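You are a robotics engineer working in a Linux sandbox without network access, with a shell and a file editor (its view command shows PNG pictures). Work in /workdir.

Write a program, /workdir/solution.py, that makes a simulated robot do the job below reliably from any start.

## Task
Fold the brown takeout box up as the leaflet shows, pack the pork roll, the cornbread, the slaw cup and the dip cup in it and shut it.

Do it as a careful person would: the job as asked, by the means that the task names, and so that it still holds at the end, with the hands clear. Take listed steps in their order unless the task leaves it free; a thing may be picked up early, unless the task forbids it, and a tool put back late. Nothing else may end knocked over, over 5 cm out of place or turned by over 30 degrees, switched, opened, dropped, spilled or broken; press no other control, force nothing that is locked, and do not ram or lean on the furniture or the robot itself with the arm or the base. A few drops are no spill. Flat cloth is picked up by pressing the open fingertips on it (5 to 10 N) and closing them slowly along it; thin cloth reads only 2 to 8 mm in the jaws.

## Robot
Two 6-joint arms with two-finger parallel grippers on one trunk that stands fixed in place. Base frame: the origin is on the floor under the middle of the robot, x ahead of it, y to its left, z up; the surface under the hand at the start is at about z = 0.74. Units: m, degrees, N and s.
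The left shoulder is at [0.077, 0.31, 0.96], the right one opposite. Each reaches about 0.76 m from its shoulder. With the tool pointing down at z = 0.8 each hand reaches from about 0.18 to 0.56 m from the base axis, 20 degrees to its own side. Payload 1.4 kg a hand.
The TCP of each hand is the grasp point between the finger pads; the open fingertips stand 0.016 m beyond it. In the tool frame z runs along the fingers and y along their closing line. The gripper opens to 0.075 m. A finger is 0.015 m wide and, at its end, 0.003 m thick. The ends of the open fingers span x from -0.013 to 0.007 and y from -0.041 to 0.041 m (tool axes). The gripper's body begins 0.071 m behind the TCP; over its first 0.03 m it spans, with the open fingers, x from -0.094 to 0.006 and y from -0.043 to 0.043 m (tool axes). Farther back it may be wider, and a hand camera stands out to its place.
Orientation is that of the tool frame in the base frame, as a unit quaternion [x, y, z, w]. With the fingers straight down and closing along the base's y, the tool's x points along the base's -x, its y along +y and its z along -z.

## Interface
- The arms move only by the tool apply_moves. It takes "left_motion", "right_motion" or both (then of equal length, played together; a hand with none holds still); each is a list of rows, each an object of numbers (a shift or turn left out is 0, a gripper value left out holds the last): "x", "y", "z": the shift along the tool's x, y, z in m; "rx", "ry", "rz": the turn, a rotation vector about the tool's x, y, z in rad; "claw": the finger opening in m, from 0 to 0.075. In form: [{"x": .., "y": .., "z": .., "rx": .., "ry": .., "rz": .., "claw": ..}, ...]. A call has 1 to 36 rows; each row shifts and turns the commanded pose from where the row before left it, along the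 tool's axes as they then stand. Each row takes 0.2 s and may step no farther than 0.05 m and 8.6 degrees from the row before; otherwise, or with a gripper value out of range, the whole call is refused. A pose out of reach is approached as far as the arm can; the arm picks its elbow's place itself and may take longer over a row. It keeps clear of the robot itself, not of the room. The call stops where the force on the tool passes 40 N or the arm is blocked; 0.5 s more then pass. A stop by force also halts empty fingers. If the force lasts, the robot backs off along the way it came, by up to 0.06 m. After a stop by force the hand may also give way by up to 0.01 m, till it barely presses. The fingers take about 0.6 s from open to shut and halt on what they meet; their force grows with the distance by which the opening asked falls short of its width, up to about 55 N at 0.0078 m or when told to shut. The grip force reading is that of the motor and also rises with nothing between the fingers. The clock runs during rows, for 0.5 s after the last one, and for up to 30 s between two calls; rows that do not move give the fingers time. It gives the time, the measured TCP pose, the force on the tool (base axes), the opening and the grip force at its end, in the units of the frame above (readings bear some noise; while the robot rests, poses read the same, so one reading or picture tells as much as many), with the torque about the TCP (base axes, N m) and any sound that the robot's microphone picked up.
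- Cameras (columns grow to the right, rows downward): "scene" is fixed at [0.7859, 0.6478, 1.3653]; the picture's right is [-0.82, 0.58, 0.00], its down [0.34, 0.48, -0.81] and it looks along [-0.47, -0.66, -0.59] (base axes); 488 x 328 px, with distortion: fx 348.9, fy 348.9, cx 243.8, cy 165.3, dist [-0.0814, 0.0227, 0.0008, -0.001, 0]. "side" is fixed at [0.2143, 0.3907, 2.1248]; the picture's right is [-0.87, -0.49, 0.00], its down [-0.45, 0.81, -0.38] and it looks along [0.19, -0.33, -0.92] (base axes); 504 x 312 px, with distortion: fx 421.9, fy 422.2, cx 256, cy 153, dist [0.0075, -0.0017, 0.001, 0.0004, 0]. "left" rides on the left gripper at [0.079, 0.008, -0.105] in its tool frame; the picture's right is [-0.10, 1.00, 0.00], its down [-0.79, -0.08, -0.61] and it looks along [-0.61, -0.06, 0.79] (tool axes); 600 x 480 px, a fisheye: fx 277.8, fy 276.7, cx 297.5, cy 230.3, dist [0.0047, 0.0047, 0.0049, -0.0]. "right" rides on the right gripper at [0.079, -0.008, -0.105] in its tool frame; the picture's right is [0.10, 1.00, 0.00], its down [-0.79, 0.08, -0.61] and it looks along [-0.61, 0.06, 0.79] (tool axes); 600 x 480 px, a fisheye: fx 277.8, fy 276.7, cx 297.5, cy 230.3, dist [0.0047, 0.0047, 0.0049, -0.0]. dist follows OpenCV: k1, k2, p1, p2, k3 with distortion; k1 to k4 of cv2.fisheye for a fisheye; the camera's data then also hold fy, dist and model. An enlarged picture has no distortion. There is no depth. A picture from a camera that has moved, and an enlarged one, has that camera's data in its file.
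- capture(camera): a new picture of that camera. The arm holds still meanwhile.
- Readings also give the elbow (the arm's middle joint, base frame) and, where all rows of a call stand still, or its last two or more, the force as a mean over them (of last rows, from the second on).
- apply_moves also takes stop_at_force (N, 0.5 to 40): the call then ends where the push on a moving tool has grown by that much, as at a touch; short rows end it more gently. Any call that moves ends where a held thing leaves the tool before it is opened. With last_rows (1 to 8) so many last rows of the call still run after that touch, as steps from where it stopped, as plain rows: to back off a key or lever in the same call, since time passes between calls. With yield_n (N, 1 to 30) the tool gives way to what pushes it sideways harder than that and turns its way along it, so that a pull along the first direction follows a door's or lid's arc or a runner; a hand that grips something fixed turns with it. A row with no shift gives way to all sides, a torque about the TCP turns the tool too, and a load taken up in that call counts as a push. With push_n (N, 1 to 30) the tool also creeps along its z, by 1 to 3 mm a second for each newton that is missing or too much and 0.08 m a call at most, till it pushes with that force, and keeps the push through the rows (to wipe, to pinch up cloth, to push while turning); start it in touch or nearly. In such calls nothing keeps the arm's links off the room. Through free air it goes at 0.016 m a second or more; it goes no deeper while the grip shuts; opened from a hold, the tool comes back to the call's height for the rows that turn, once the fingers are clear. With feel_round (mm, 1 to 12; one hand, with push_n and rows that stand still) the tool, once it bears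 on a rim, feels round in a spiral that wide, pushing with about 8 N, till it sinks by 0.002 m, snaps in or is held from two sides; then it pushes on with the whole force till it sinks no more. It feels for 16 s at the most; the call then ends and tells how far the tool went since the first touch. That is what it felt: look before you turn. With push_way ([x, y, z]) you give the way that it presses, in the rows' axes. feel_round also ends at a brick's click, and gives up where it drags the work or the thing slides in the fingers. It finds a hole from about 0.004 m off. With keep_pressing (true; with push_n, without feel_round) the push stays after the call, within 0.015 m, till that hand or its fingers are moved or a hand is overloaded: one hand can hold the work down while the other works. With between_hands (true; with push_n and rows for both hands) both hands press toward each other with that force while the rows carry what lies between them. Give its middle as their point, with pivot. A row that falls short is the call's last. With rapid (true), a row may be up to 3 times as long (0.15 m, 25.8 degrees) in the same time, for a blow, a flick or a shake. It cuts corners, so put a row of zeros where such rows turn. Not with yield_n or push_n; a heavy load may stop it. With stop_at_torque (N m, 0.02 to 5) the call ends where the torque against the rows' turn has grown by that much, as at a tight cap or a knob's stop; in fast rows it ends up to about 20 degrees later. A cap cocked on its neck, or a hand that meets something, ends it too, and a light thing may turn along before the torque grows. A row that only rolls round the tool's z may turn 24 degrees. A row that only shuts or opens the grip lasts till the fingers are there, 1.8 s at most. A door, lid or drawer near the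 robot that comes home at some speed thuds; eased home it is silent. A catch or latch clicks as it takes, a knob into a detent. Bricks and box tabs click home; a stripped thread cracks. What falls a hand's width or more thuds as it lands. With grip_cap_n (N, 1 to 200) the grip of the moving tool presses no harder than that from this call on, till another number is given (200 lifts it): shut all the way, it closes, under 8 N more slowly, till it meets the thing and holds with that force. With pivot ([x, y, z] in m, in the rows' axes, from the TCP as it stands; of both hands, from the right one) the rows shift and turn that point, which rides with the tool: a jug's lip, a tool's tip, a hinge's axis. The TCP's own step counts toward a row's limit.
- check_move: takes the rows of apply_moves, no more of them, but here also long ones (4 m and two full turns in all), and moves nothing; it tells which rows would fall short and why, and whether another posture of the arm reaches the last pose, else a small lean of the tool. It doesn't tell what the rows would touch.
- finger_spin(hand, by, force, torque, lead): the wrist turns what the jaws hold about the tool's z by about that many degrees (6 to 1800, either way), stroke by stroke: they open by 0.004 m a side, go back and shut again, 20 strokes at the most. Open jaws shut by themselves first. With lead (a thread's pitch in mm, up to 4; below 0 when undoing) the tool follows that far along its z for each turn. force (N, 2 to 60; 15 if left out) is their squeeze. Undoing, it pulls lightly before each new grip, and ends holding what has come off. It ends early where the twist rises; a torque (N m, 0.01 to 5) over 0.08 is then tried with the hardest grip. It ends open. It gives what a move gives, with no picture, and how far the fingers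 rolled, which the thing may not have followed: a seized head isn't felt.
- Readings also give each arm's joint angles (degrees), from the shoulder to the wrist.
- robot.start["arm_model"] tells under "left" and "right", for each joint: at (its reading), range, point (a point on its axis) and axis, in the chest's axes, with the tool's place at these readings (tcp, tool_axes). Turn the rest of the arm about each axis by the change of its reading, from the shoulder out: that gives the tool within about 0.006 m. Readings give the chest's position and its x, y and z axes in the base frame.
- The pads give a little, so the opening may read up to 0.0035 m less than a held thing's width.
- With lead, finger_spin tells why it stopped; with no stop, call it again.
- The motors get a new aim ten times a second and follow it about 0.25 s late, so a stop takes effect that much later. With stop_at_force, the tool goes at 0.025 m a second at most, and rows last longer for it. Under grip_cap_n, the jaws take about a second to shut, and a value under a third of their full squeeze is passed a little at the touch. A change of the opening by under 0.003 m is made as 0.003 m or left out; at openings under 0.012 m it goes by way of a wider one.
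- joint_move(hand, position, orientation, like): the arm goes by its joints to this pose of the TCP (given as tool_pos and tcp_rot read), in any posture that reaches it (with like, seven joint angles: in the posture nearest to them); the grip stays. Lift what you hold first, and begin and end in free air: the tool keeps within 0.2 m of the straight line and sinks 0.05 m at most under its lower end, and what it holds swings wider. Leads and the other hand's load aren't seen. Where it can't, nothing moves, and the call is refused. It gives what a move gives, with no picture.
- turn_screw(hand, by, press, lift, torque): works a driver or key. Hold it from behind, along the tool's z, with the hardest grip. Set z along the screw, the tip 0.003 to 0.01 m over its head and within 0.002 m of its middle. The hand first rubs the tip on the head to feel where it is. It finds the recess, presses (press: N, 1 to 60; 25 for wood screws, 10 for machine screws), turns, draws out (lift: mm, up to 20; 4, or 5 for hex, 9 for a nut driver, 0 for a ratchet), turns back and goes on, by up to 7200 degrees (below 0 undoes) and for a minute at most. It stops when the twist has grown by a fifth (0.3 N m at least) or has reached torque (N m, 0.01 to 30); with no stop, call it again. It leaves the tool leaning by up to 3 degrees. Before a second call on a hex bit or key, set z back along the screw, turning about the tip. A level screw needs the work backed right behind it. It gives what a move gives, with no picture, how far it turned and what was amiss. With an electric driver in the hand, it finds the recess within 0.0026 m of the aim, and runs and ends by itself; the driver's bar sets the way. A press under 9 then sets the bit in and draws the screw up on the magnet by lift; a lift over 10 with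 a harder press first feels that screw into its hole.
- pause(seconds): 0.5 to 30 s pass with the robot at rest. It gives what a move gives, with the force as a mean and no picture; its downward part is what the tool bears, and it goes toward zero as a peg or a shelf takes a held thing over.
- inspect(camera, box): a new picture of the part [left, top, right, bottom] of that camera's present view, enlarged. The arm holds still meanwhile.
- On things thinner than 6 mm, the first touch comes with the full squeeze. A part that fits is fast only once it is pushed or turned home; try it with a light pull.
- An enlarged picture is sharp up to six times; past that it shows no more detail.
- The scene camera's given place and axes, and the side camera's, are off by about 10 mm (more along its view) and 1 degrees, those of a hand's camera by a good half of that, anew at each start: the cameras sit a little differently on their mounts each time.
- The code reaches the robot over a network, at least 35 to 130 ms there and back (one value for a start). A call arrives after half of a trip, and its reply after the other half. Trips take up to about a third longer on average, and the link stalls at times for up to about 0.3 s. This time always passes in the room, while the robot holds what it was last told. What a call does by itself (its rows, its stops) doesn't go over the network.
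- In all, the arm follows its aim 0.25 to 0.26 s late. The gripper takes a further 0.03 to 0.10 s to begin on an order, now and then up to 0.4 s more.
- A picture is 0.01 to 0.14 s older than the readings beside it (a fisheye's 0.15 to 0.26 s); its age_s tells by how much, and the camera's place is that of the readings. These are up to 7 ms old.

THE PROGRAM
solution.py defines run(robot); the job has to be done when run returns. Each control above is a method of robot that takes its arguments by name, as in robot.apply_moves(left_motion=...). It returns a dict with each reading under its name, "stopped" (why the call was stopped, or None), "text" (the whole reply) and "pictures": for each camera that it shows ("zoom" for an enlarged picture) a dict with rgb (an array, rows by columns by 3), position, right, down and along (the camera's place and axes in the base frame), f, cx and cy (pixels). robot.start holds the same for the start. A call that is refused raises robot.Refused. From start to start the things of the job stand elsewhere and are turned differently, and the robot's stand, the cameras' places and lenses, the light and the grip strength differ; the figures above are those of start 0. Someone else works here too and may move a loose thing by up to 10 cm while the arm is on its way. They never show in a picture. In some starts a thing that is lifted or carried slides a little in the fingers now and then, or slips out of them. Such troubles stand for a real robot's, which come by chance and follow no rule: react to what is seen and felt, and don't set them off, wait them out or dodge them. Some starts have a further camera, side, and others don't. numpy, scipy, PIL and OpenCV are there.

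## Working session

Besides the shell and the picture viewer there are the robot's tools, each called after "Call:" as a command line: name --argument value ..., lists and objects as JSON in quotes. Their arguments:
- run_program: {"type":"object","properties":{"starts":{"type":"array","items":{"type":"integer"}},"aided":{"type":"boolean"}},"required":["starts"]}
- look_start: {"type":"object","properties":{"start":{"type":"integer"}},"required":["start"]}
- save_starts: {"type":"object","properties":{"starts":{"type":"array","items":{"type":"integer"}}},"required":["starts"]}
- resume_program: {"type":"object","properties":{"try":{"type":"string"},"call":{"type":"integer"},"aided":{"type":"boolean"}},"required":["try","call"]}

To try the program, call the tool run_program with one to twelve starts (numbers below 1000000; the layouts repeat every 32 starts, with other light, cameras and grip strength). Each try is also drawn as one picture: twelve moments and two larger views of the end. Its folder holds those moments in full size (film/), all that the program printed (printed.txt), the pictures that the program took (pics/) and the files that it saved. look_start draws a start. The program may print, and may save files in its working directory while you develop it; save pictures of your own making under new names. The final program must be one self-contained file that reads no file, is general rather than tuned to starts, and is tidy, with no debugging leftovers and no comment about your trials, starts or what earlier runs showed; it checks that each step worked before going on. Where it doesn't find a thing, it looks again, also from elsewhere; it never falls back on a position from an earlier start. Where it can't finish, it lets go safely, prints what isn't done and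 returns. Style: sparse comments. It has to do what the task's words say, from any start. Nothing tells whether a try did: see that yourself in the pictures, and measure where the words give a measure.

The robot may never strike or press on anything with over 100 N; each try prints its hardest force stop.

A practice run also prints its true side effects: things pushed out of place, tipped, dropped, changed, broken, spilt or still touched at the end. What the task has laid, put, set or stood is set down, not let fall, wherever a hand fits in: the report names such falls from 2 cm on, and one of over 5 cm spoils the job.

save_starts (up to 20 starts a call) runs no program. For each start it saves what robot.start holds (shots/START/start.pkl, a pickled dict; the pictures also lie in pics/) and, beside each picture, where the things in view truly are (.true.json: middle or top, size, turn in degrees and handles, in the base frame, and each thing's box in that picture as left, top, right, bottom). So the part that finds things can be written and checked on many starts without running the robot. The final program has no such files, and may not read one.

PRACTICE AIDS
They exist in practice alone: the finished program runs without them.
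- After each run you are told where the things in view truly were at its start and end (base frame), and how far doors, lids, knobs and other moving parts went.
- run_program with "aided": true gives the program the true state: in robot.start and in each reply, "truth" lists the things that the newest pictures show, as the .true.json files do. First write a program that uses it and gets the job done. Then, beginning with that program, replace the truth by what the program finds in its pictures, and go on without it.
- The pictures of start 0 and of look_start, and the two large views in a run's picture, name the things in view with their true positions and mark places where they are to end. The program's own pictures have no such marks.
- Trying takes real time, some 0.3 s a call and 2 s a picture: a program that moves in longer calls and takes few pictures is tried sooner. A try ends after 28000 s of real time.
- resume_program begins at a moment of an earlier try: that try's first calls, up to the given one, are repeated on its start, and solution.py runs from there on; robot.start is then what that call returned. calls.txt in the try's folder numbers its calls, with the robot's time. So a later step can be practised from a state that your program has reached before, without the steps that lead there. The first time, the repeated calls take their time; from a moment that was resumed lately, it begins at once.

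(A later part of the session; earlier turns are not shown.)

```bash
cd /workdir; cat dev/do.py
```

```text
class Hands:
    def __init__(self, robot, arms, box, things):
        self.robot, self.arms, self.box, self.things = robot, arms, box, things

    def balls(self, arm):
        return cloud(arm, arm.joints(*arm.goal), ik(arm.name, *arm.cmd)[0], arm.claw)

    def way_to(self, arm, tip, R, width=0.0, other=None):
        q0, q1 = arm.joints(*arm.goal), arm.joints(tip, R)
        return thin(arm, np.r_[[q0], route(arm, q0, q1, self.box, self.things, other or self.balls(arm.other), width)])

    def travel(self, arm, tip, R, claw=0.0, way=None):
        way = way or self.way_to(arm, tip, R, max(claw, arm.claw))
        arm.bias *= 0
        if not arm.path(way, claw=claw, step=0.048, turn=8.4):
            arm.goal = arm.true(arm.raw)
            raise Failed(f'the {arm.name} arm was held up')

    def park(self, arm):
        self.travel(arm, vec(0.27, 0.44 * SIDE[arm.name], 0.94), frame(lean(0, 12), hor(180)), arm.claw)

    def pin(self, arm, tip, R, load, way=None):
        self.travel(arm, tip - R[:, 2] * 0.04, R, way=way)
        arm.go(tip + UP * 0.006)
        arm.settle(2)
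        arm.load = load
        arm.path([(tip - UP * 0.002, R, ZERO, ZERO, None, 2), (tip, R, -UP * 4), (tip, R, -UP * load)], step=0.02)
        self.anchor, self.counter = arm.pos, np.zeros(3)

    def unpin(self, arm):
        tip, R = arm.goal
        tip = tip + (arm.pos - self.anchor) * [1, 1, 0]
        arm.path([(tip, R, -UP * 3), (tip + UP * 0.008, R), (tip - R[:, 2] * 0.04, R)], step=0.02)

    def braced(self, arm, holder, way, **kw):
        """Moves one hand while the other meets its push; returns how far the held card has slid."""
        if holder is None:
            if not arm.path(way, step=0.02, **kw):
                raise Failed(f'the {arm.name} arm was held up')
            return ZERO
        self.counter = capped(self.counter - (holder.pos - self.anchor) * [40, 40, 0], 1.5)
        pulls = [self.counter - (point[2] if len(point) > 2 else ZERO) * [1, 1, 0] for point in way]
        hold = [(*holder.goal, capped(pull, 0.45 * holder.load) - UP * holder.load) for pull in pulls]
        together(arm, way, holder, hold, step=0.02, **kw)
        for _ in range(3):
            if 'left the tool' in (arm.last['stopped'] or ''):
                together(arm, way[-1:], holder, hold[-1:], step=0.02, **kw)
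        if arm.short:
            raise Failed(f'the {arm.name} arm was held up')
        return (holder.pos - self.anchor) * [1, 1, 0]

    def say(self, arm, t, tip, slid):
        log('  ', t.name, ' '.join('%.0f' % t.box.angles[n] for n in (CHAIN if t.name == 'inner' else ['back', 'lid'] if t.name == 'lid' else [t.name])), 'err', (arm.pos - tip - slid) @ t.box.R * 1000, 'push', arm.push @ t.box.R, 'pin', (slid @ t.box.R * 1000)[:2], tstr(arm.last))

    def stroke(self, arm, holder, R, touches):
        first = touches[0]
        tips = [t.tips(t.turn @ R) for t in touches]
        arm.go(tips[0] + first.away * 0.012)
        arm.settle(2)
        slid, drift, found = ZERO, ZERO, ZERO
        if first.thrust:
            slid = self.braced(arm, holder, [(tips[0] - first.away * 0.004, first.turn @ R, ZERO, ZERO, None, 3), (tips[0], first.turn @ R, -first.away * first.thrust, ZERO, None, 3)])
            self.say(arm, first, tips[0], slid)
            found = first.away * np.clip((arm.pos - slid - tips[0]) @ first.away, -0.008, 0.008)
        extra = 0.0
        for tip, t in list(zip(tips, touches))[1:]:
            for _ in range(4 if t.thrust > 1 or t is touches[-1] or t.name.endswith(('wing', 'flap')) else 1):
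                slid = self.braced(arm, holder, [(tip + slid + found + drift, t.turn @ R, t.force - t.away * extra, ZERO, t.width, 2)], grip_cap_n=30)
                self.say(arm, t, tip + found, slid)
                error = tip + slid + found - arm.pos
                lag = -error @ t.away
                drift = np.clip(drift + 0.7 * error, -0.025, 0.025)
                extra = np.clip(extra + 200 * lag, 0, 6)
                if lag > 0.015 and t.name == 'lid':
                    raise Failed('jam')
                if lag < 0.0025:
                    break
        return [tip + slid + found for tip in tips]

    def crease(self, arm, holder, touch, R):
        """Bears on a folded wall till it has sunk far enough to stay upright afterwards."""
        hinge, M = self.box.bent({touch.name: 0}).hinge(touch.name)

        def polar():
            out, along, up = (arm.pos - hinge) @ M
            return np.hypot(out, up), np.degrees(np.arctan2(up, out)), along

        radius, _, along = polar()
        radius = 0.044
        sunk, pull, first = 0.0, 0.0, None
        for step in range(11):
            r, angle, now = polar()
            pull += 80 * (radius - r)
            axes = M @ ry(-142 - sunk)
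            force = axes[:, 2] * norm(touch.force) * min(1, 0.35 * (step + 1))
            force = force * arm.bearable((arm.pos, R, force, ZERO)) + axes[:, 0] * np.clip(pull + 200 * (radius - r), -4, 5)
            self.braced(arm, holder, [(arm.pos + M[:, 1] * (along - now), R, force, ZERO, None, 3)])
            if step >= 2:
                first = first or polar()[1]
                sunk = max(0, polar()[1] - first)
            log('   crease r %.1f a %.1f sunk %.1f' % (polar()[0] * 1000, polar()[1], sunk), force @ axes, tstr(arm.last))
            if sunk > 13:
                break

    def pair(self, sweeps, spots, load, hands):
        t0 = time.time()
        for total, arm, sweep, R, entry, spot, grip, *info in plan_pair([self.arms[h] for h in hands], sweeps, spots, self.things, load)[:6]:
            holder = arm.other
            q = holder.joints(spot, grip)
            try:
                ways = self.way_to(holder, spot - grip[:, 2] * 0.04, grip), self.way_to(arm, entry, sweep.touches[0].turn @ R, other=cloud(holder, q, [q, loaded(holder.name, q, -UP * load)]))
                break
            except Failed as e:
                log(e)
        else:
            raise Failed('no way to reach it with both hands')
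        B = self.box
        log('plan %.2f' % total, arm.name, sweep.touches[0].name, np.round(np.array(info) * [1000, 100, 100]), 'z', R[:, 2] @ B.R, 'x', R[:, 0] @ B.R, 'pin', B.b(spot)[:2] * 1000, grip[:, 2] @ B.R, 't %.0f' % (time.time() - t0))
        assert total > 0.1
        self.pin(holder, spot, grip, load, ways[0])
        self.travel(arm, entry, sweep.touches[0].turn @ R, sweep.touches[0].width, ways[1])
        return arm, holder, sweep, R

    def fold(self, sweeps, spots, load=10, hold=0, hands=('right', 'left')):
        arm, holder, sweep, R = self.pair(sweeps, spots, load, hands)
        touches = [t for t in sweep.touches if norm(t.force) < 8]
        tips = self.stroke(arm, holder, R, touches)
        for t in sweep.touches[len(touches):]:
            self.crease(arm, holder, t, R)
        if hold:
            self.robot.pause(seconds=hold)
        name = touches[0].name
        log('held', tstr(self.robot.pause(seconds=0.5)))
        rest = 0.5 * sweep.touches[-1].box.angles[name]
        way = [(tip, t.turn @ R) for tip, t in zip(tips, touches) if t.box.angles[name] > rest - 18][::-1]
        self.braced(arm, holder, way + [(way[-1][0] - way[-1][1][:, 2] * 0.05, way[-1][1])])
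        self.T.take(arm.last)
        self.box.angles[name] = rest + 8
        self.park(arm)
        self.unpin(holder)
        self.park(holder)
        self.T.look()

    def roll_front(self, hands=('left', 'right')):
        box = self.box
        spots = [box.w(x, y, CARD) for x in (-0.05, 0, 0.05) for y in (0.0, 0.03, 0.06)]
        arm, holder, sweep, R = self.pair([Rollover(box, along) for along in (-0.02, 0, 0.02)], spots, 10, hands)
        tips = self.stroke(arm, holder, R, sweep.touches)
        tip = sweep.clamp.tips(R) + tips[-1] - sweep.touches[-1].tips(R)
        self.robot.capture(camera=arm.name)
        for width in (0.027, 0.021, 0.015, 0.009, 0.0):
            self.braced(arm, holder, [(tip - box.R[:, 1] * 0.0 , R, -UP * 2, ZERO, width, 3)], grip_cap_n=40)
            log('clamp', arm.width, arm.last[arm.name + '_finger_force'], (arm.pos - tip) @ box.R * 1000, tstr(arm.last))
        self.robot.capture(camera=arm.name); self.robot.capture(camera=holder.name)
        self.braced(arm, holder, [(tip, R, -UP * 8, ZERO, None, 6)], grip_cap_n=30)
        log('down', arm.width, (arm.pos - tip) @ box.R * 1000, tstr(arm.last))
        return arm, holder, tip, R

    def drag(self, goal, spots, load=10):
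        box = self.box
        score, arm, spot, stance = plan_drag(self.arms.values(), box, goal, spots, self.things, load)
        log('DRAG', arm.name, '%.2f' % score, spot * 1000, stance[:, 2], stance[:, 0])
        if score < 0:
            raise Failed('no way to slide the box')
        R = box.R @ stance
        tip = box.w(spot) + UP * lowest(R)
        self.travel(arm, tip + UP * 0.05, R, WIDE)
        arm.go(tip + UP * 0.006)
        arm.settle(2)
        arm.path([(tip - UP * 0.002, R, ZERO, ZERO, None, 2), (tip, R, -UP * load, ZERO, None, 2)])
        p, Q = arm.true(arm.raw)
        held = box.b(p), box.R.T @ Q

        def carried():
            p, Q = arm.true(arm.raw)
            yaw = azimuth((Q @ held[1].T)[:, 0])
            return Box(*(p - rz(yaw) @ held[0])[:2], yaw, box.angles)

        extra = np.zeros(3)
        for _ in range(5):
            now = carried()
            shift, turn = goal.w(spot) - now.w(spot), wrap(goal.yaw - now.yaw)
            log('   left', shift * 1000, '%.1f' % turn, 'push', arm.push, tstr(arm.last))
            if norm(shift) < 0.004 and abs(turn) < 1.5:
                break
            force = (unit(shift) * 0.5 * min(1, norm(shift) / 0.01) - UP) * load + extra
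            torque = UP * np.clip(turn / 20, -0.2, 0.2)
            steps = [between(now, goal, share) for share in np.linspace(0, 1, 2 + int(norm(shift) / 0.03 + abs(turn) / 8))]
            arm.path([(b.w(spot) + UP * lowest(R), b.R @ stance, force, torque) for b in steps], step=0.02, turn=5)
            extra = np.clip(extra + (goal.w(spot) - carried().w(spot)) * 100, -3, 3)
        now = carried()
        box.set(*now.c[:2], now.yaw)
        tip, R = box.w(spot) + UP * lowest(R), box.R @ stance
        arm.path([(tip, R, -UP * load, ZERO, None, 2), (tip, R, -UP * 2), (tip + UP * 0.01, R), (tip + UP * 0.05, R)], step=0.02)
        log('   box', box.c[:2] * 1000, '%.1f' % box.yaw, 'off', self.T.off * [1000, 1000, 1], tstr(arm.last))
        return arm

    def haul(self, hauls):
        options = [(*o, haul, arm) for haul in hauls for arm in self.arms.values() for o in haul.options(arm, self.things, 1)]
        if not options:
            raise Failed('no way to take hold of it')
        score, R, entry, _, haul, arm = max(options, key=lambda o: o[0])
        first, last = haul.touches[0], haul.touches[-1]
        log('HAUL', arm.name, '%.2f' % score, R[:, 2] @ self.box.R, self.box.b(first.P) * 1000)
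        self.travel(arm, entry, R, first.width)
        arm.go(first.P + first.away * 0.012)
        arm.settle(2)
        arm.go(first.P)
        arm.grip(0, 20, hold=1)
        log('  w', arm.width, tstr(arm.last))
        for t in haul.touches[1:]:
            arm.path([(t.P, t.turn @ R, t.force)], step=0.025, turn=6)
            log('  err', (arm.pos - t.P) @ self.box.R * 1000, tstr(arm.last))
        arm.settle(2)
        log('  err', (arm.pos - t.P) @ self.box.R * 1000, tstr(arm.last))
        return arm, haul, R

    def land(self, arm, bite, roll, share):
        self.travel(arm, *bite.point(roll, WIDE, 0.02 + bite.length * sind(bite.box.angles[bite.name]))[:2], claw=WIDE)
        arm.go(*bite.point(roll, WIDE, 0.007)[:2])
        arm.settle()
        arm.path([bite.point(roll, WIDE, -0.001)[:2] + (ZERO, ZERO, None, 2), bite.point(roll, WIDE, 0, 9, 0, share) + (None, 2)])
        st('press', bite, arm)

    def let_go(self, arm, bite, roll):
        bite.foot = bite.foot + 0.7 * bite.slip(arm, roll)
        arm.path([bite.point(roll, arm.width, 0, 8), bite.point(roll, WIDE, 0, 5) + (WIDE, 3), bite.point(roll * 0.7, WIDE, 0.008)[:2], bite.point(0, WIDE, 0.07)[:2]], grip_cap_n=200)

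    def nip(self, arm, bite, level):
        """Takes the panel between its edge and the crease and rolls it up; tells how that went."""
        angle, top = bite.box.angles[bite.name], bite.top
        roll, share = (level, 0.4) if angle < 7 else (min(2, level + angle / 8), 0)
        self.land(arm, bite, roll, share)
        width = bite.length * cosd(angle) + 0.005
        bite.foot = bite.foot + bite.M[:, 0] * (bite.behind - 0.005)
        arm.path([bite.point(roll, width, 0, 9, 0, share) + (width, 3)], hold=1, grip_cap_n=200)
        grip = arm.last[arm.name + '_finger_force']
        st('close %.0f' % grip, bite, arm)
        if grip < 2.5:
            result = 'low' if bite.slip(arm, roll) @ bite.M[:, 0] > 0.002 else 'high'
            self.let_go(arm, bite, roll)
            return result
        bite.foot = bite.foot + 0.7 * bite.slip(arm, roll)
        way = [bite.point(roll, width, 0, 22, 1, share) + (None, 2), bite.point(roll + 0.5, width, 0, 22, 1) + (width - 0.0035, 2)]
        way += [bite.point(r, width - 0.002, 0, 22 - r / 6, 1 - r / 20, 0, 0.2) for r in np.linspace(4, top, 7)]
        arm.path(way, hold=2)
        grip = arm.last[arm.name + '_finger_force']
        st('top %.0f' % grip, bite, arm)
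        self.let_go(arm, bite, top)
        return 'lifted' if grip > 1.5 else 'slipped'

    def lift(self, name, alongs, goal=13, hands=('right', 'left'), watch=None):
        level = -2.0
        for attempt in range(6):
            angle = sum(self.box.angles[n] for n in watch or [name])
            if angle >= goal:
                break
            score, arm, bite, info = plan_bite([self.arms[h] for h in hands], self.box, name, self.things, alongs, 0.009 if name == 'top' else 0.011)
            log('NIP', name, '%.0f' % angle, arm.name, '%.2f' % score, info, 'level %.1f' % level)
            assert score > 0.2
            hands = (arm.name,)
            result = self.nip(arm, bite, level)
            level += {'high': -0.9, 'low': 0.9, 'slipped': -0.4}.get(result, 0)
            log(result, self.T.take(arm.last))
            self.T.look(arm.name)
        self.park(arm)


def wall_sweep(box, name, along, press=16):
    start, length = box.angles[name], span(name)
    angles = np.linspace(start, 136, max(4, int((136 - start) / 14)))
    touches = [Touch(box.bent({name: a}), name, length - np.interp(a, (15, 25, 45, 100, 125), (0.05, 0.032, 0.019, 0.015, 0.01)), along,
                     np.interp(a - start, (0, 15, 100), (0.5, 1.2, 2.5)), np.interp(a, (30, 65), (3, 0))) for a in angles]
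    return Sweep(touches + [Touch(box.bent({name: 146}), name, length - 0.01, along, press)])


def tuck_sweep(box, name, along, top):
    start, length = box.angles[name], span(name)
    angles = np.r_[np.arange(start, 55, 12), np.linspace(max(65, start), top, int((top - 35) / 17))]
    return Sweep([Touch(box.bent({name: a}), name, length - np.interp(a, (15, 25, 45, 100), (0.042, 0.03, 0.017, 0.013)), along,
                        np.interp(a - start, (0, 15, 100), (0.5, 1.2, 3.5)), np.interp(a, (30, 65), (4.5, 0))) for a in angles])


def lid_touch(box, back, lid, along):
    total = back + lid
    radius = span('lid') - 0.025 / sind(np.clip(total, 20, 65)) - np.interp(lid, (20, 66), (0, 0.035))
    return Touch(box.bent({'back': back, 'lid': lid}), 'lid', radius, along, 1, np.interp(total, (100, 130), (0, -0.5)), lead=np.interp(total, (60, 110), (25, 0.1)))


def lid_sweep(box, along):
    now = box.angles['back'], box.angles['lid']
    states = [now] + [(a, max(now[1], a / 10)) for a in np.arange(now[0] + 12, 84, 13)] + [(89, 10), (90, 25), (90, 40), (90, 55), (90, 67)]
    return Sweep([lid_touch(box, *state, along) for state in states], ('lid', 'flap'))


class Cage:
    """One of the open fingers on the lid, that far behind its front edge, and the other before the flap."""

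    def __init__(self, box, along, behind, slant, width, push=0.0, press=0.0):
        O, M = box.bent({'flap': 0}).hinge('flap')
        self.box, self.name, self.width, self.thrust = box, 'flap', width, 0
        self.P = O + M @ vec(sind(slant) * width / 2 - behind, along, cosd(slant) * width / 2 - CARD / 2)
        self.away, self.force, self.inward = -M[:, 2], M @ vec(-push, 0, press), -M[:, 0]
        self.turn = M @ ry(slant - 90)

    def tips(self, Rs):
        return self.P - self.turn[:, 2] * jut(Rs, self.turn[:, 2])[..., None]

    def flaw(self, Rs, tips):
        return 0 * tips[:, 0]


class Tuck(Sweep):
    def __init__(self, box, along):
        rest, width = box.angles['flap'], 0.054

        def cage(back, lid, flap, spare, push, press=0.0):
            slant = np.degrees(np.arccos((0.029 * sind(flap) + CARD / 2) / width))
            behind = width * sind(slant) - 0.029 * cosd(flap) - CARD / 2 - spare
            return Cage(box.bent({'back': back, 'lid': lid + 90 - back, 'flap': flap}), along, behind, slant, width, push, press)

        touches = [cage(90, 67, rest, 0.005, 0), cage(86, 67, rest, 0.001, 0, 0.3)]
        touches += [cage(86, 67, rest + (108 - rest) * f, 0, 4 * f) for f in (0.35, 0.7, 1)] + [cage(86, lid, 108, 0, 4, 0.5) for lid in (72, 78)]
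        touches += [Cage(box.bent({'back': 88, 'lid': lid + 2, 'flap': 93}), along, 0.045, lid + 5, WIDE, 0, press) for lid, press in ((79, 1), (84, 3), (91, 7))]
        super().__init__(touches, ('flap', 'lid') + CHAIN)

    def postures(self, hand, middle):
        pitch, flip = (a.ravel() for a in np.meshgrid(np.arange(-40, 41, 8.0), (1, -1)))
        return rx(pitch) @ frame(UP, np.multiply.outer(flip, vec(0, 1, 0)))


class Stop(Touch):
    """Shut fingers pressed on the table against the foot of the back wall."""

    def __init__(self, box, along, force):
        super().__init__(box.bent({'back': 86, 'lid': 71}), 'back', 0.003, along, 0)
        self.force = force

    def flaw(self, Rs, tips):
        return 6 * np.abs((tips - self.P) @ self.away)


def plan_shut(H):
    plans, box = [], H.box
    for arm in H.arms.values():
        presses = [(*o, s) for s in [lid_sweep(box, a) for a in (-0.05, 0, 0.05)] for o in s.options(arm, H.things, 8)]
        tucks = [(*o, s) for s in [Tuck(box, a) for a in (-0.04, 0, 0.04)] for o in s.options(arm.other, H.things, 6)] if presses else []
        stops = [(*o, s) for s in [Sweep([Stop(box, a, f) for f in (ZERO, -UP * 8, -UP * 8 - box.R[:, 1] * 3)], ('back', 'near back ear', 'far back ear')) for a in (-0.03, 0, 0.03)] for o in s.options(arm, H.things, 6)] if tucks else []
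        ends = []
        for press in presses:
            t = press[4].touches[-1]
            q = arm.joints(t.tips(press[1]), press[1])
            ends.append(cloud(arm, q, q))
        for tuck in tucks if stops else []:
            def best(options, clouds):
                apart = [ball_gap(*c, *tuck[3]) for c in clouds]
                scores = [o[0] + min(0, a / 0.045 - 1) * 1.2 for o, a in zip(options, apart)]
                i = np.argmax(scores)
                return scores[i], options[i], apart[i]
            (s1, press, a1), (s2, stop, a2) = best(presses, ends), best(stops, [o[3] for o in stops])
            plans.append((min(tuck[0], s1, s2) + 0.1 * (tuck[0] + s1 + s2 - 3), (tuck[0], s1, s2, a1, a2), arm, press, tuck, stop))
    return max(plans, key=lambda p: p[0])


def shut(H):
    box = H.box
    total, info, arm, press, tuck, stop = plan_shut(H)
    other, R, Q, S = arm.other, press[1], tuck[1], stop[1]
    touches = tuck[4].touches
    log('SHUT %.2f' % total, np.array(info) * 100, arm.name, R[:, 2] @ box.R, (touches[0].turn @ Q)[:, 2] @ box.R, S[:, 2] @ box.R)
    H.travel(arm, press[2], press[4].touches[0].turn @ R)
    H.stroke(arm, None, R, press[4].touches)
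    box.angles.update(back=90, lid=67)
    first = touches[0]
    H.travel(other, tuck[2], first.turn @ Q, first.width)
    other.go(first.tips(first.turn @ Q) + first.away * 0.012)
    other.settle(2)
    H.robot.capture(camera=other.name)
    other.go(touches[1].tips(touches[1].turn @ Q), touches[1].turn @ Q)
    other.settle(1)
    log('caged', tstr(other.last))
    arm.path([(arm.pos + first.away * 0.015, R), (arm.pos + first.away * 0.02 - R[:, 2] * 0.03, R)])
    log('left', tstr(arm.last))
    box.angles.update(back=86, lid=71)
    foot = stop[4].touches[0]
    tip = foot.tips(S)
    H.travel(arm, stop[2], S)
    arm.go(tip + foot.away * 0.01 + UP * 0.004)
    arm.settle(2)
    arm.path([(tip - foot.away * 0.001 + UP * 0.003, S, ZERO, ZERO, None, 2)])
    arm.settle(1)
    arm.load = 8
    arm.path([(tip - foot.away * 0.001 - UP * 0.003, S, ZERO, ZERO, None, 2), (tip - foot.away * 0.001, S, -UP * 8, ZERO, None, 2)])
    H.anchor, H.counter = arm.pos, ZERO
    log('stop', (arm.pos - tip) @ box.R * 1000, tstr(arm.last))
    drift = ZERO
    for t in touches[2:]:
        tip = t.tips(t.turn @ Q)
        for _ in range(4):
            slid = H.braced(other, arm, [(tip + drift, t.turn @ Q, t.force, ZERO, t.width, 2)])
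            error = tip - other.pos
            drift = np.clip(drift + 0.7 * error, -0.025, 0.025)
            log('  tuck %.0f %.0f' % (t.box.angles['lid'], t.box.angles['flap']), 'err', -error @ box.R * 1000, other.push @ box.R, 'pin', slid @ box.R * 1000, tstr(arm.last))
            if error @ t.inward < 0.002 and abs(error @ t.away) < 0.003:
                break
    log(tstr(H.robot.pause(seconds=5)))
    tip = other.pos
    for z in (0.004, 0.012, 0.03, 0.06):
        other.go(tip + UP * z); log('up', z, tstr(other.last))
    box.angles.update(back=90, lid=88, flap=90)
    H.unpin(arm); H.park(arm); H.park(other)
    for _ in range(4):
        log(tstr(H.robot.pause(seconds=8)))
    H.T.look()


def back_sweep(box, name, along):
    return Sweep([Touch(box.bent({name: a}), name, 0.04, along, f) for a, f in ((box.angles[name], 0), (86, 1), (91, 1.5), (96, 2))])


def ear_sweep(box, name, lead, top=150):
    side = np.sign(box.hinge(name)[1][2, 1])
    angles = np.linspace(box.angles[name], top, 8)
    return Sweep([Touch(box.bent({name: a}), name, 0.044, -side * 0.012, np.interp(a - angles[0], (0, 30, 150), (0, 0.5, 0.8)), lead=lead) for a in angles])


def foods(r):
    return [(np.array(t['centre']), rz(t['yaw']), np.array(t['size']) / 2) for t in r['truth'] if t['name'] in ('pork roll', 'cornbread', 'slaw cup', 'dip cup')]


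def resume(robot, path, off=None):
    L, R, B = load_state(robot, path)
    if off is None:
        things, off = load_state.extra
    else:
        things, off = foods(robot.start), [B.c[0] - off[0], B.c[1] - off[1], B.yaw - off[2]]
    H = Hands(robot, {'left': L, 'right': R}, B, things)
    H.T = Track(robot, B, off)
    return H, L, R, B


def keep(H, name):
    save_state(H.arms.values(), H.box, name, (H.things, H.T.off))
```

```bash
cd /workdir; cat dev/food.py dev/vis.py; sed -n 195,241p dev/cal.py; cat dev/dbg.py tp.py tv.py mk.sh res.sh last.sh
```

```text
FOODS = {'pork roll': (0.125, 0.052, 0.038), 'cornbread': (0.052, 0.052, 0.034), 'slaw cup': (0.056, 0.056, 0.04), 'dip cup': (0.05, 0.05, 0.032)}
SQUEEZE = {'pork roll': 12, 'cornbread': 4, 'slaw cup': 6, 'dip cup': 6}


class Food:
    def __init__(self, name, x, y, yaw, floor=TABLE):
        self.name, self.size, self.round = name, vec(*FOODS[name]), 'cup' in name
        self.c, self.yaw = vec(x, y, floor), yaw

    def slabs(self):
        middle, half = self.c + UP * self.size[2] / 2, self.size / 2
        if self.round:
            return [(middle, rz(a), half * [0.98, 0.55, 1]) for a in (0, 60, 120)]
        return [(middle, rz(self.yaw), half)]

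    def turns(self):
        """Turns after which it looks the same."""
        return np.arange(0, 360, 15 if self.round else 180 if self.size[0] > 0.1 else 90)

    def grips(self):
        """Fingertip places and tool axes in the thing's own frame, and their drawbacks."""
        long = self.size[0] > 0.1
        grid = np.meshgrid(self.turns(), np.arange(-30, 56, 7.0), (0, -12, 12, -24, 24) if long else (0,), (0, -0.02, 0.02, -0.04, 0.04) if long else (0,))
        turn, pitch, side, along = (a.ravel() for a in grid)
        Rs = rz(turn) @ rx(side) @ ry(-pitch) @ frame(-UP, vec(-1, 0, 0))
        low = 0.008 + lowest(Rs, self.size[1] + 0.012)
        depth = np.clip(self.size[2] * 0.55 - low, 0.004, 0.01)
        tips = np.multiply.outer(along, vec(1, 0, 0)) + Rs[..., 2] * [1, 1, 0] * depth[:, None] + UP * np.maximum(low, self.size[2] * 0.3)[:, None]
        return tips, Rs, np.abs(pitch) / 250 + np.abs(side) / 80 + np.abs(along) * 8


def plan_carry(arm, food, goals, box, things, high):
    """The best grip with which this hand can take the thing to one of the goals: merit, grip, goal and turn."""
    tips, Rs, flaw = food.grips()
    wide, loose = min(WIDE, food.size[1] + 0.022), food.size[1] + 0.009
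    P, Q = food.c + tips @ rz(food.yaw).T, rz(food.yaw) @ Rs
    take = rate(arm, [(P + UP * z, Q, ZERO, box, (), wide) for z in (0, 0.025, high)], things) - flaw
    best = -np.inf, None, None, None
    for i in np.argsort(-take)[:14]:
        if take[i] < max(best[0], 0.05):
            break
        ends = [(goal, goal.yaw + turn) for goal in goals for turn in goal.turns()]
        places, yaws = np.array([goal.c for goal, _ in ends]), np.array([yaw for _, yaw in ends])
        P1, Q1 = places + rz(yaws) @ tips[i], rz(yaws) @ Rs[i]
        q0, q1 = arm.joints(P[i], Q[i]), arm.joints(P1, Q1)
        rough = q1[:, 0] - q0[0] - (q1[:, 5] - q0[5])
        turn = rough + wrap(yaws - food.yaw - rough)
        moments = [(P1 + UP * z, Q1, ZERO, box, (), loose) for z in (0, 0.025, high)]
        moments += [(P[i] + (P1 - P[i]) * f + UP * high, rz(turn * f) @ Q[i], ZERO, box, (), loose) for f in (0.25, 0.5, 0.75)]
        score = np.minimum(take[i], rate(arm, moments, things) * 1.5 - flaw[i]) - np.abs(turn) / 1500
        k = np.argmax(score)
        if score[k] > best[0]:
            best = score[k], (tips[i], Rs[i]), ends[k][0], turn[k]
    return best


def carry(H, arm, food, grip, goal, turn, high):
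    tip, R = food.c + rz(food.yaw) @ grip[0], rz(food.yaw) @ grip[1]
    end, R1 = goal.c + rz(food.yaw + turn) @ grip[0], rz(turn) @ R
    H.travel(arm, tip + UP * high, R, min(WIDE, food.size[1] + 0.022))
    arm.go(tip + UP * 0.035)
    arm.settle(2)
    H.robot.capture(camera=arm.name)
    arm.go(tip, step=0.015)
    arm.settle(1)
    arm.grip(0, SQUEEZE[food.name], hold=1)
    say = lambda s: log('  ', s, 'w %.1f' % (arm.width * 1000), arm.last[arm.name + '_finger_force'], 'err', (arm.pos - arm.goal[0]) * 1000, arm.force, [(np.array(t['centre']) * 1000, t['yaw'], t['tilt']) for t in arm.last.get('truth', []) if t['name'] == food.name])
    say('shut')
    arm.go(tip + UP * high, step=0.02)
    say('up')
    arm.path([(tip + (end - tip) * f + UP * high, rz(turn * f) @ R) for f in np.linspace(0, 1, 7)[1:]], step=0.035)
    arm.settle(2)
    say('over')
    H.robot.capture(camera=arm.name)
    arm.go(end + UP * 0.006, step=0.02)
    arm.settle(1)
    arm.go(end - UP * 0.003, step=0.005)
    say('down')
    arm.grip(arm.width + 0.009, hold=1)
    arm.go(end + UP * high, step=0.02)
    say('free')
    food.c, food.yaw = goal.c, food.yaw + turn
def project(c,Q):
    x,y,z=Q[...,0],Q[...,1],Q[...,2]; d=c.get('dist')
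    if c.get('model')=='fisheye':
        r=np.hypot(x,y); th=np.arctan2(r,z); t2=th*th
        s=th*(1+t2*(d[0]+t2*(d[1]+t2*(d[2]+t2*d[3]))))/np.maximum(r,1e-9)
        u,v=x*s,y*s
    else:
        z=np.maximum(z,1e-4); u,v=x/z,y/z
        if d is not None:
            r2=np.minimum(u*u+v*v,2); k=1+r2*(d[0]+r2*(d[1]+r2*d[4]))
            u,v=u*k+2*d[2]*u*v+d[3]*(r2+2*u*u), v*k+d[2]*(r2+2*v*v)+2*d[3]*u*v
    return np.stack([c['cx']+c['f']*u, c['cy']+c.get('fy',c['f'])*v],-1)
def campose(c):
    U,_,V=np.linalg.svd(np.array([c['right'],c['down'],c['along']],float).T); return np.array(c['position'],float),U@V
HALF=np.array([(0,-202),(39.6,-202),(41.5,-205),(72.5,-205),(74.4,-202),(95.9,-202),(99,-145.5),(102.6,-145.5),(104.8,-147.7),(142.3,-147.7),(152.5,-128),(152.5,-88.8),(154.4,-88.8),(154.4,88.8),(152.5,88.8),(152.5,128),(142.3,147.7),(104.8,147.7),(97.2,150.7),(106,152.4),(115,158.7),(124,169),(133,182.7),(141.5,200.4),(141.5,293.3),(97.2,310.2),(97.2,317.6),(91.5,317.6),(80,362),(0,362)])/1000
OUTLINE=np.r_[HALF,HALF[-2:0:-1]*[-1,1]]
def outline_points(gap=0.005):
    P,N=[],[]
    for a,b in zip(OUTLINE,np.roll(OUTLINE,-1,0)):
        l=np.linalg.norm(b-a)
        if l<0.011: continue
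        n=max(1,int((l-0.006)/gap)); d=(b-a)/l
        for t in np.linspace(0.004,l-0.004,n) if n>1 else [l/2]:
            P.append([*(a+d*t),0.003]); N.append([d[1],-d[0],0])
    return np.array(P),np.array(N)
def cardness(rgb):
    f=cv2.GaussianBlur(rgb.astype(np.float32),(0,0),0.8)
    return np.sqrt(np.maximum(f[...,0]-0.75*f[...,2],0)+4)
def sample(img,uv):
    s=uv.shape[:-1]; uv=uv.astype(np.float32).reshape(-1,s[-1] if len(s)>1 else 1,2)
    return cv2.remap(img,uv[...,0],uv[...,1],cv2.INTER_LINEAR,borderMode=cv2.BORDER_REPLICATE).reshape(s)
def fit_flat(c,t,R,reach=(30,20,12,8,5,3,3),dbg=None):
    """t,R: camera pose in box frame"""
    P0,N=outline_points(); img=cardness(c['rgb']); H,W=img.shape; R0,t0=R,t
    for w in reach:
        P=P0.copy(); P[((t-P)*N).sum(1)>0,2]=0.0003
        f=lambda t,R,P=P: project(c,(P-t)@R)
        uv=f(t,R); T=project(c,(P+np.cross([0,0,1],N)*1e-3-t)@R)-uv; n=np.c_[T[:,1],-T[:,0]]; n/=np.linalg.norm(n,axis=1)[:,None]
        n*=np.sign(((project(c,(P+N*1e-3-t)@R)-uv)*n).sum(1))[:,None]
        s=np.arange(-w-1.5,w+1.51,0.5); prof=sample(img,uv[:,None]+n[:,None]*s[None,:,None])
        g=prof[:,:-6]-prof[:,6:]; k=np.argmax(g*(1-0.3*np.abs(s[3:-3])/w),1).clip(1,g.shape[1]-2); i=np.arange(len(k))
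        a,b,d=g[i,k-1],g[i,k],g[i,k+1]; off=s[3:-3][k]+0.5*np.clip(0.5*(a-d)/np.minimum(a-2*b+d,-1e-6),-1,1)
        ok=(uv[:,0]>4)&(uv[:,0]<W-5)&(uv[:,1]>4)&(uv[:,1]<H-5)&(b>1.3)
        if c.get('model')=='fisheye': ok&=np.hypot(uv[:,0]-c['cx'],uv[:,1]-c['cy'])<300
        J=np.stack([((f(t+e*1e-4,R)-uv)*n).sum(1)/1e-4 for e in np.eye(3)]+[((f(t,Rot.from_rotvec(e*1e-4).as_matrix()@R)-uv)*n).sum(1)/1e-4 for e in np.eye(3)],1)
        x=np.zeros(6); lam=np.diag([1/0.02**2]*3+[1/0.08**2]*3)*max(1,w*w/4); cur=np.r_[t-t0,Rot.from_matrix(R@R0.T).as_rotvec()]
        for sc in (w,w/2,w/4,w/6,w/6):
            e=off-J@x; wt=ok/(1+(e/max(sc,0.6))**2)**2
            x=np.linalg.solve(J.T@(J*wt[:,None])+lam,J.T@(wt*off)-lam@cur)
        t=t+x[:3]; R=Rot.from_rotvec(x[3:]).as_matrix()@R
    good=ok&(np.abs(e)<1.2)
    if dbg is not None:
        im=c['rgb'].copy()
        for p,g in zip(f(t,R),good): cv2.circle(im,(int(p[0]*8),int(p[1]*8)),8,(0,255,0) if g else (255,0,0),-1,shift=3)
        dbg.append(im)
    return t,R,good.sum(),np.sqrt(np.mean(e[good]**2))
def fingertip(c,guess,up):
    """apex of a dark finger over card, in pixels"""
    k=4; r=26; up=unit(up); side=np.array([-up[1],up[0]])
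    a,b=np.meshgrid(np.arange(-r*k,r*k+1)/k,np.arange(-r*k,r*k+1)/k)
    uv=guess+a[...,None]*side-b[...,None]*up
    red=sample(c['rgb'][...,0].astype(np.float32),uv); card=sample(cardness(c['rgb']),uv)
    lo,hi=np.percentile(red,2),np.percentile(red,60)
    if hi<lo+50: return None
    n,lab,st,_=cv2.connectedComponentsWithStats((red<(lo+hi)/2).astype(np.uint8))
    if n<2: return None
    j=1+np.argmax(st[1:,4]); m=lab==j; top=st[j,1]
    if top<5*k or top>(2*r-10)*k or not m[-1].any(): return None
    xs=np.nonzero(m[top:top+3*k])[1]; x=xs.mean()
    if not 7*k<x<(2*r-7)*k or m[top+8*k].sum()>19*k: return None
    x=int(x); ring=card[top-4*k:top+8*k,x-7*k:x+7*k][~cv2.dilate(m.astype(np.uint8),np.ones((4*k+1,4*k+1)))[top-4*k:top+8*k,x-7*k:x+7*k].astype(bool)]
    if ring.min()<0.8*np.median(ring) or np.median(ring)<4.5: return None
    return guess+(xs.mean()/k-r)*side-(top/k-r)*up
    a.cmd, b.cmd = end_a, end_b
    return True


def take_view(arm, box, dbg=None):
    pic = arm.robot.capture(camera=arm.name)['pictures'][arm.name]
    q = arm.joints_of(pic)
    p, R = arm.camera(q)
    t, Rc, n, rms = fit_flat(pic, box.b(p), box.R.T @ R, dbg=dbg)
    if n >= 70:
        arm.views.append((q, t, Rc))
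    if arm.width > 0.07:
        for y in (arm.width / 2 + 0.0013, -arm.width / 2 - 0.0013):
            g = arm.tip_pixel(pic, y, arm.cal)
            uv = fingertip(pic, g, g - arm.tip_pixel(pic, y, arm.cal, 0.01))
            if uv is not None:
                arm.tips.append((y, uv))
    arm.pic = {k: v for k, v in pic.items() if k != 'rgb'}
    return n


def calibrate(arms, box):
    n = len(CAL_SIGMA)
    start = vec(*box.c[:2], box.yaw)

    def residuals(x):
        b = Box(*(start + x[:3] * [0.02, 0.02, 3]))
        out = [x]
        for i, arm in enumerate(arms):
            cal = x[3 + i * n:3 + (i + 1) * n] * CAL_SIGMA
            tip = -arm.mount[0] @ arm.mount[1]
            for q, t, Rc in arm.views:
                p, R = arm.camera(q, cal)
                out += [(p + R @ tip - b.w(t + Rc @ tip)) / 0.0008, logm(R @ (b.R @ Rc).T) / 0.004]
            for s in (1, -1):
                seen = [(y, *uv) for y, uv in arm.tips if y * s > 0]
                if seen:
                    y, u, v = np.median(seen, 0)
                    out.append((arm.tip_pixel(arm.pic, y, cal) - [u, v]) / 0.3)
        return np.concatenate(out)

    x = least_squares(residuals, np.r_[0, 0, 0, np.concatenate([a.cal / CAL_SIGMA for a in arms])], max_nfev=6).x
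    fit = least_squares(residuals, x, loss='soft_l1', f_scale=2, max_nfev=8)
    box.set(*(start + fit.x[:3] * [0.02, 0.02, 3]))
    for i, arm in enumerate(arms):
        arm.cal = fit.x[3 + i * n:3 + (i + 1) * n] * CAL_SIGMA
    return np.sqrt(np.mean(fit.fun[len(x):] ** 2))
import pickle
np.set_printoptions(suppress=True,linewidth=200,precision=1)
LOG=open('log.txt','w')
def log(*a): print(*a,file=LOG,flush=True)
def notes(r): return ' | '.join(l for l in r['text'].split('\n') if not l.startswith(('t:','left_','right_','left joints','right joints','chest','stops so far')))[:260]
SHORT={'back wall':'bw','right back ear':'rbe','right side':'rs','left back ear':'lbe','lid':'lid','left side':'ls','right lid wing':'rw','front wall':'fw','left lid wing':'lw','right front ear':'rfe','wall top':'top','inner wall':'iw','left front ear':'lfe','lid flap':'flap'}
HIDE=set()
def truth(r):
    o={}
    for t in r.get('truth',[]):
        if t['name']=='brown takeout box': o['box']=t
        elif 'now' in t: o[SHORT[t['name'][18:]]]=t['now']
    return o
def tstr(r):
    o=truth(r); b=o.pop('box',None)
    return (f"[{b['centre'][0]*1000:.0f} {b['centre'][1]*1000:.0f} {b['yaw']:.0f}{' t%d'%b['tilt'] if b['tilt'] else ''}] " if b else '')+' '.join(f'{k}={v:.0f}' for k,v in sorted(o.items()) if abs(v)>1.6 and k not in HIDE)
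def save_state(arms,box,name,extra=None):
    pickle.dump(dict(arms={a.name:{k:v for k,v in a.__dict__.items() if k not in('robot','last','other')} for a in arms},box=(*box.c[:2],box.yaw,box.angles),extra=extra,v=2),open(name+'.pkl','wb'))
def load_state(robot,f):
    d=pickle.load(open(f,'rb')); arms=[]
    for n in ('left','right'):
        a=Arm.__new__(Arm); a.__dict__.update(d['arms'][n]); a.robot=robot; a.last=robot.start; a.__dict__.setdefault('bias',np.zeros(6)); a.__dict__.setdefault('goal',a.aim); arms.append(a)
        if 'v' not in d: a.cal[18]-=0.0055
    load_state.extra=d['extra']; arms[0].other,arms[1].other=arms[1],arms[0]
    return arms[0],arms[1],Box(*d['box'])
def show(tag,a,B):
    rec(a); p,R=a.true(a.raw); W=a.push
    f=lambda v,k=1,d=0:'('+' '.join(f'{x*k:.{d}f}' for x in v)+')'
    log(tag,'tip',f(B.b(p),1000,1),'err',f((p-a.goal[0])@B.R,1000),f(np.degrees(logm(R@a.goal[1].T))@B.R),'push',f(W@B.R,1,1),'|F|',round(np.linalg.norm(a.force)),'w',round(a.width*1000,1),a.last.get(a.name+'_finger_force'),tstr(a.last))
REC=[]
def rec(a):
    r=a.last; n=a.name
    REC.append((n,a.cmd,a.raw,r[n+'_wrist_force'],r[n+'_wrist_torque'],r.get(n+'_joint angles')))
    pickle.dump(REC,open('rec.pkl','wb'))

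LONG={'bw':'back','rbe':'near back ear','rs':'near','lbe':'far back ear','lid':'lid','ls':'far','rw':'near wing','fw':'front','lw':'far wing','rfe':'near front ear','top':'top','iw':'inner','lfe':'far front ear','flap':'flap'}
class Track:
    def __init__(s,robot,B,off): s.robot,s.B,s.off=robot,B,np.array(off)
    def take(s,r):
        t=truth(r); b=t.pop('box',None)
        if b: s.B.set(b['centre'][0]+s.off[0],b['centre'][1]+s.off[1],b['yaw']+s.off[2])
        s.B.angles.update({LONG[k]:v for k,v in t.items()}); return tstr(r)
    def look(s,cam='side'):
        r=s.robot.capture(camera=cam); log('LOOK',s.take(r))
def st(tag,p,a):
    c,Q=a.true(a.raw); w=a.width; s=np.sign(Q[:,1]@p.M[:,0]); d=Q[:,1]*s*(w/2+0.001)
    O=p.foot+p.M@vec(p.behind,0,-0.003); c=c+Q[:,0]*(0.005 if Q[2,0]<0 else -0.006)
    f=lambda v:'(%.1f %.1f %.1f)'%tuple((v-O)@p.M*1000)
    log('  ',tag,'A',f(c-d),'B',f(c+d),'phi %.1f'%np.degrees(np.arcsin(unit(d)[2])),'w %.1f'%(w*1e3),'F',(a.force@p.M).round(0),tone(a.last,p.name))

def tone(r,name):
    o=truth(r); b=o.pop('box',None); k=[k for k,v in LONG.items() if v==name][0]
    return (f"[{b['centre'][0]*1000:.0f} {b['centre'][1]*1000:.0f} {b['yaw']:.0f}] " if b else '')+(f'{o[k]:.0f}' if k in o else '?')+(' iw %s fw %s'%(o.get('iw'),o.get('fw')) if name=='top' else '')
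import pickle,glob,time,sys
for f in ('a_core','b_model','c_see','d_arm','e_plan'): exec(compile(open(f'/workdir/src/{f}.py').read(),f,'exec'))
np.set_printoptions(suppress=True,linewidth=200,precision=2)
class Rb: start=pickle.load(open('/workdir/shots/17/start.pkl','rb'))
L,R=Arm(Rb,'left'),Arm(Rb,'right'); L.other,R.other=R,L; ARMS=[R,L]
LAY=pickle.load(open('/workdir/layouts.pkl','rb'))
EARS=['near back ear','far back ear','near front ear','far front ear']
WALLS={'near':89,'far':89}; ST_E=WALLS|dict.fromkeys(EARS,85); ST_F=ST_E|{'front':90,'top':81,'inner':98,'near front ear':90,'far front ear':90}
ST_W=ST_F|{'near wing':95,'far wing':95}; ST_L=ST_W|{'flap':66}
OPS={'near':(wall_job,{'near':18}),'far':(wall_job,{'near':89,'far':18})}
OPS|={e:(ear_job,WALLS) for e in EARS}
OPS|={'top':(front_job,ST_E|{'top':22}),'near wing':(wing_job,ST_F|{'near wing':18}),'far wing':(wing_job,ST_F|{'near wing':95,'far wing':18}),'flap':(flap_job,ST_W|{'flap':18}),'lid':(lid_job,ST_L)}
def op(name,pose,things):
    job,st=OPS[name]; sw,spots,load=job(Box(*pose,st),name); p=plan_pair(ARMS,sw,spots,things,load)
    return (p[0][0],p[0][1].name[0]) if p else (-1,'-')
import pickle,glob,time,sys
for f in ('a_core','b_model','c_see'): exec(open(f'/workdir/src/{f}.py').read())
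from lay import things
from mont import mont
np.set_printoptions(suppress=True,linewidth=200,precision=3)
STARTS=sorted(int(p.split('/')[1]) for p in glob.glob('shots/*/start.pkl'))
def start_shots(n,cams=None):
    d=pickle.load(open(f'shots/{n}/start.pkl','rb')); C=[];r=[]
    for a in ('left','right'):
        R=Rot.from_quat(d[a+'_tcp_rot']).as_matrix(); q=ik(a,np.array(d[a+'_tool_pos'])+R@TIP,R)[0]
        c,rr=screen(a,q,d[a+'_gripper_width']); C.append(c); r.append(rr)
    balls=np.concatenate(C),np.concatenate(r)
    return {c:Shot(p,told_pose(p),(0.01,0.07) if c in('left','right') else (0.012,0.02),balance(p),balls,TRUNK) for c,p in d['pictures'].items() if not cams or c in cams}
def draw(s,Ps=(),cols=((0,255,0),(255,0,0),(0,255,255),(255,0,255),(255,255,0))):
    im=np.clip(s.rgb,0,255).astype(np.uint8); im[np.isnan(s.veil)]=im[np.isnan(s.veil)]*[0.5,0.5,1]+0
    for P,c in zip(Ps,cols):
        for p in s.uv(P):
            if np.abs(p).max()<2000: cv2.circle(im,(int(p[0]*8),int(p[1]*8)),9,c,-1,cv2.LINE_AA,shift=3)
    return im
#!/bin/bash
cat dev/core.py dev/model.py dev/dbg.py dev/vis.py dev/cal.py dev/plan.py dev/do.py dev/food.py - > solution.py
#!/bin/bash
D=$(./last.sh); echo $D last call: $(tail -1 $D/calls.txt | cut -c1-30); sed 's/  */ /g' $D/log.txt; python3 mont.py m.png ${1:-4} ${2:-0.7} $(ls $D/pics/*.png | grep -v /000 | tail -n +${3:-2})
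#!/bin/bash
ls -d runs/* | sort -V | tail -${1:-1}
```

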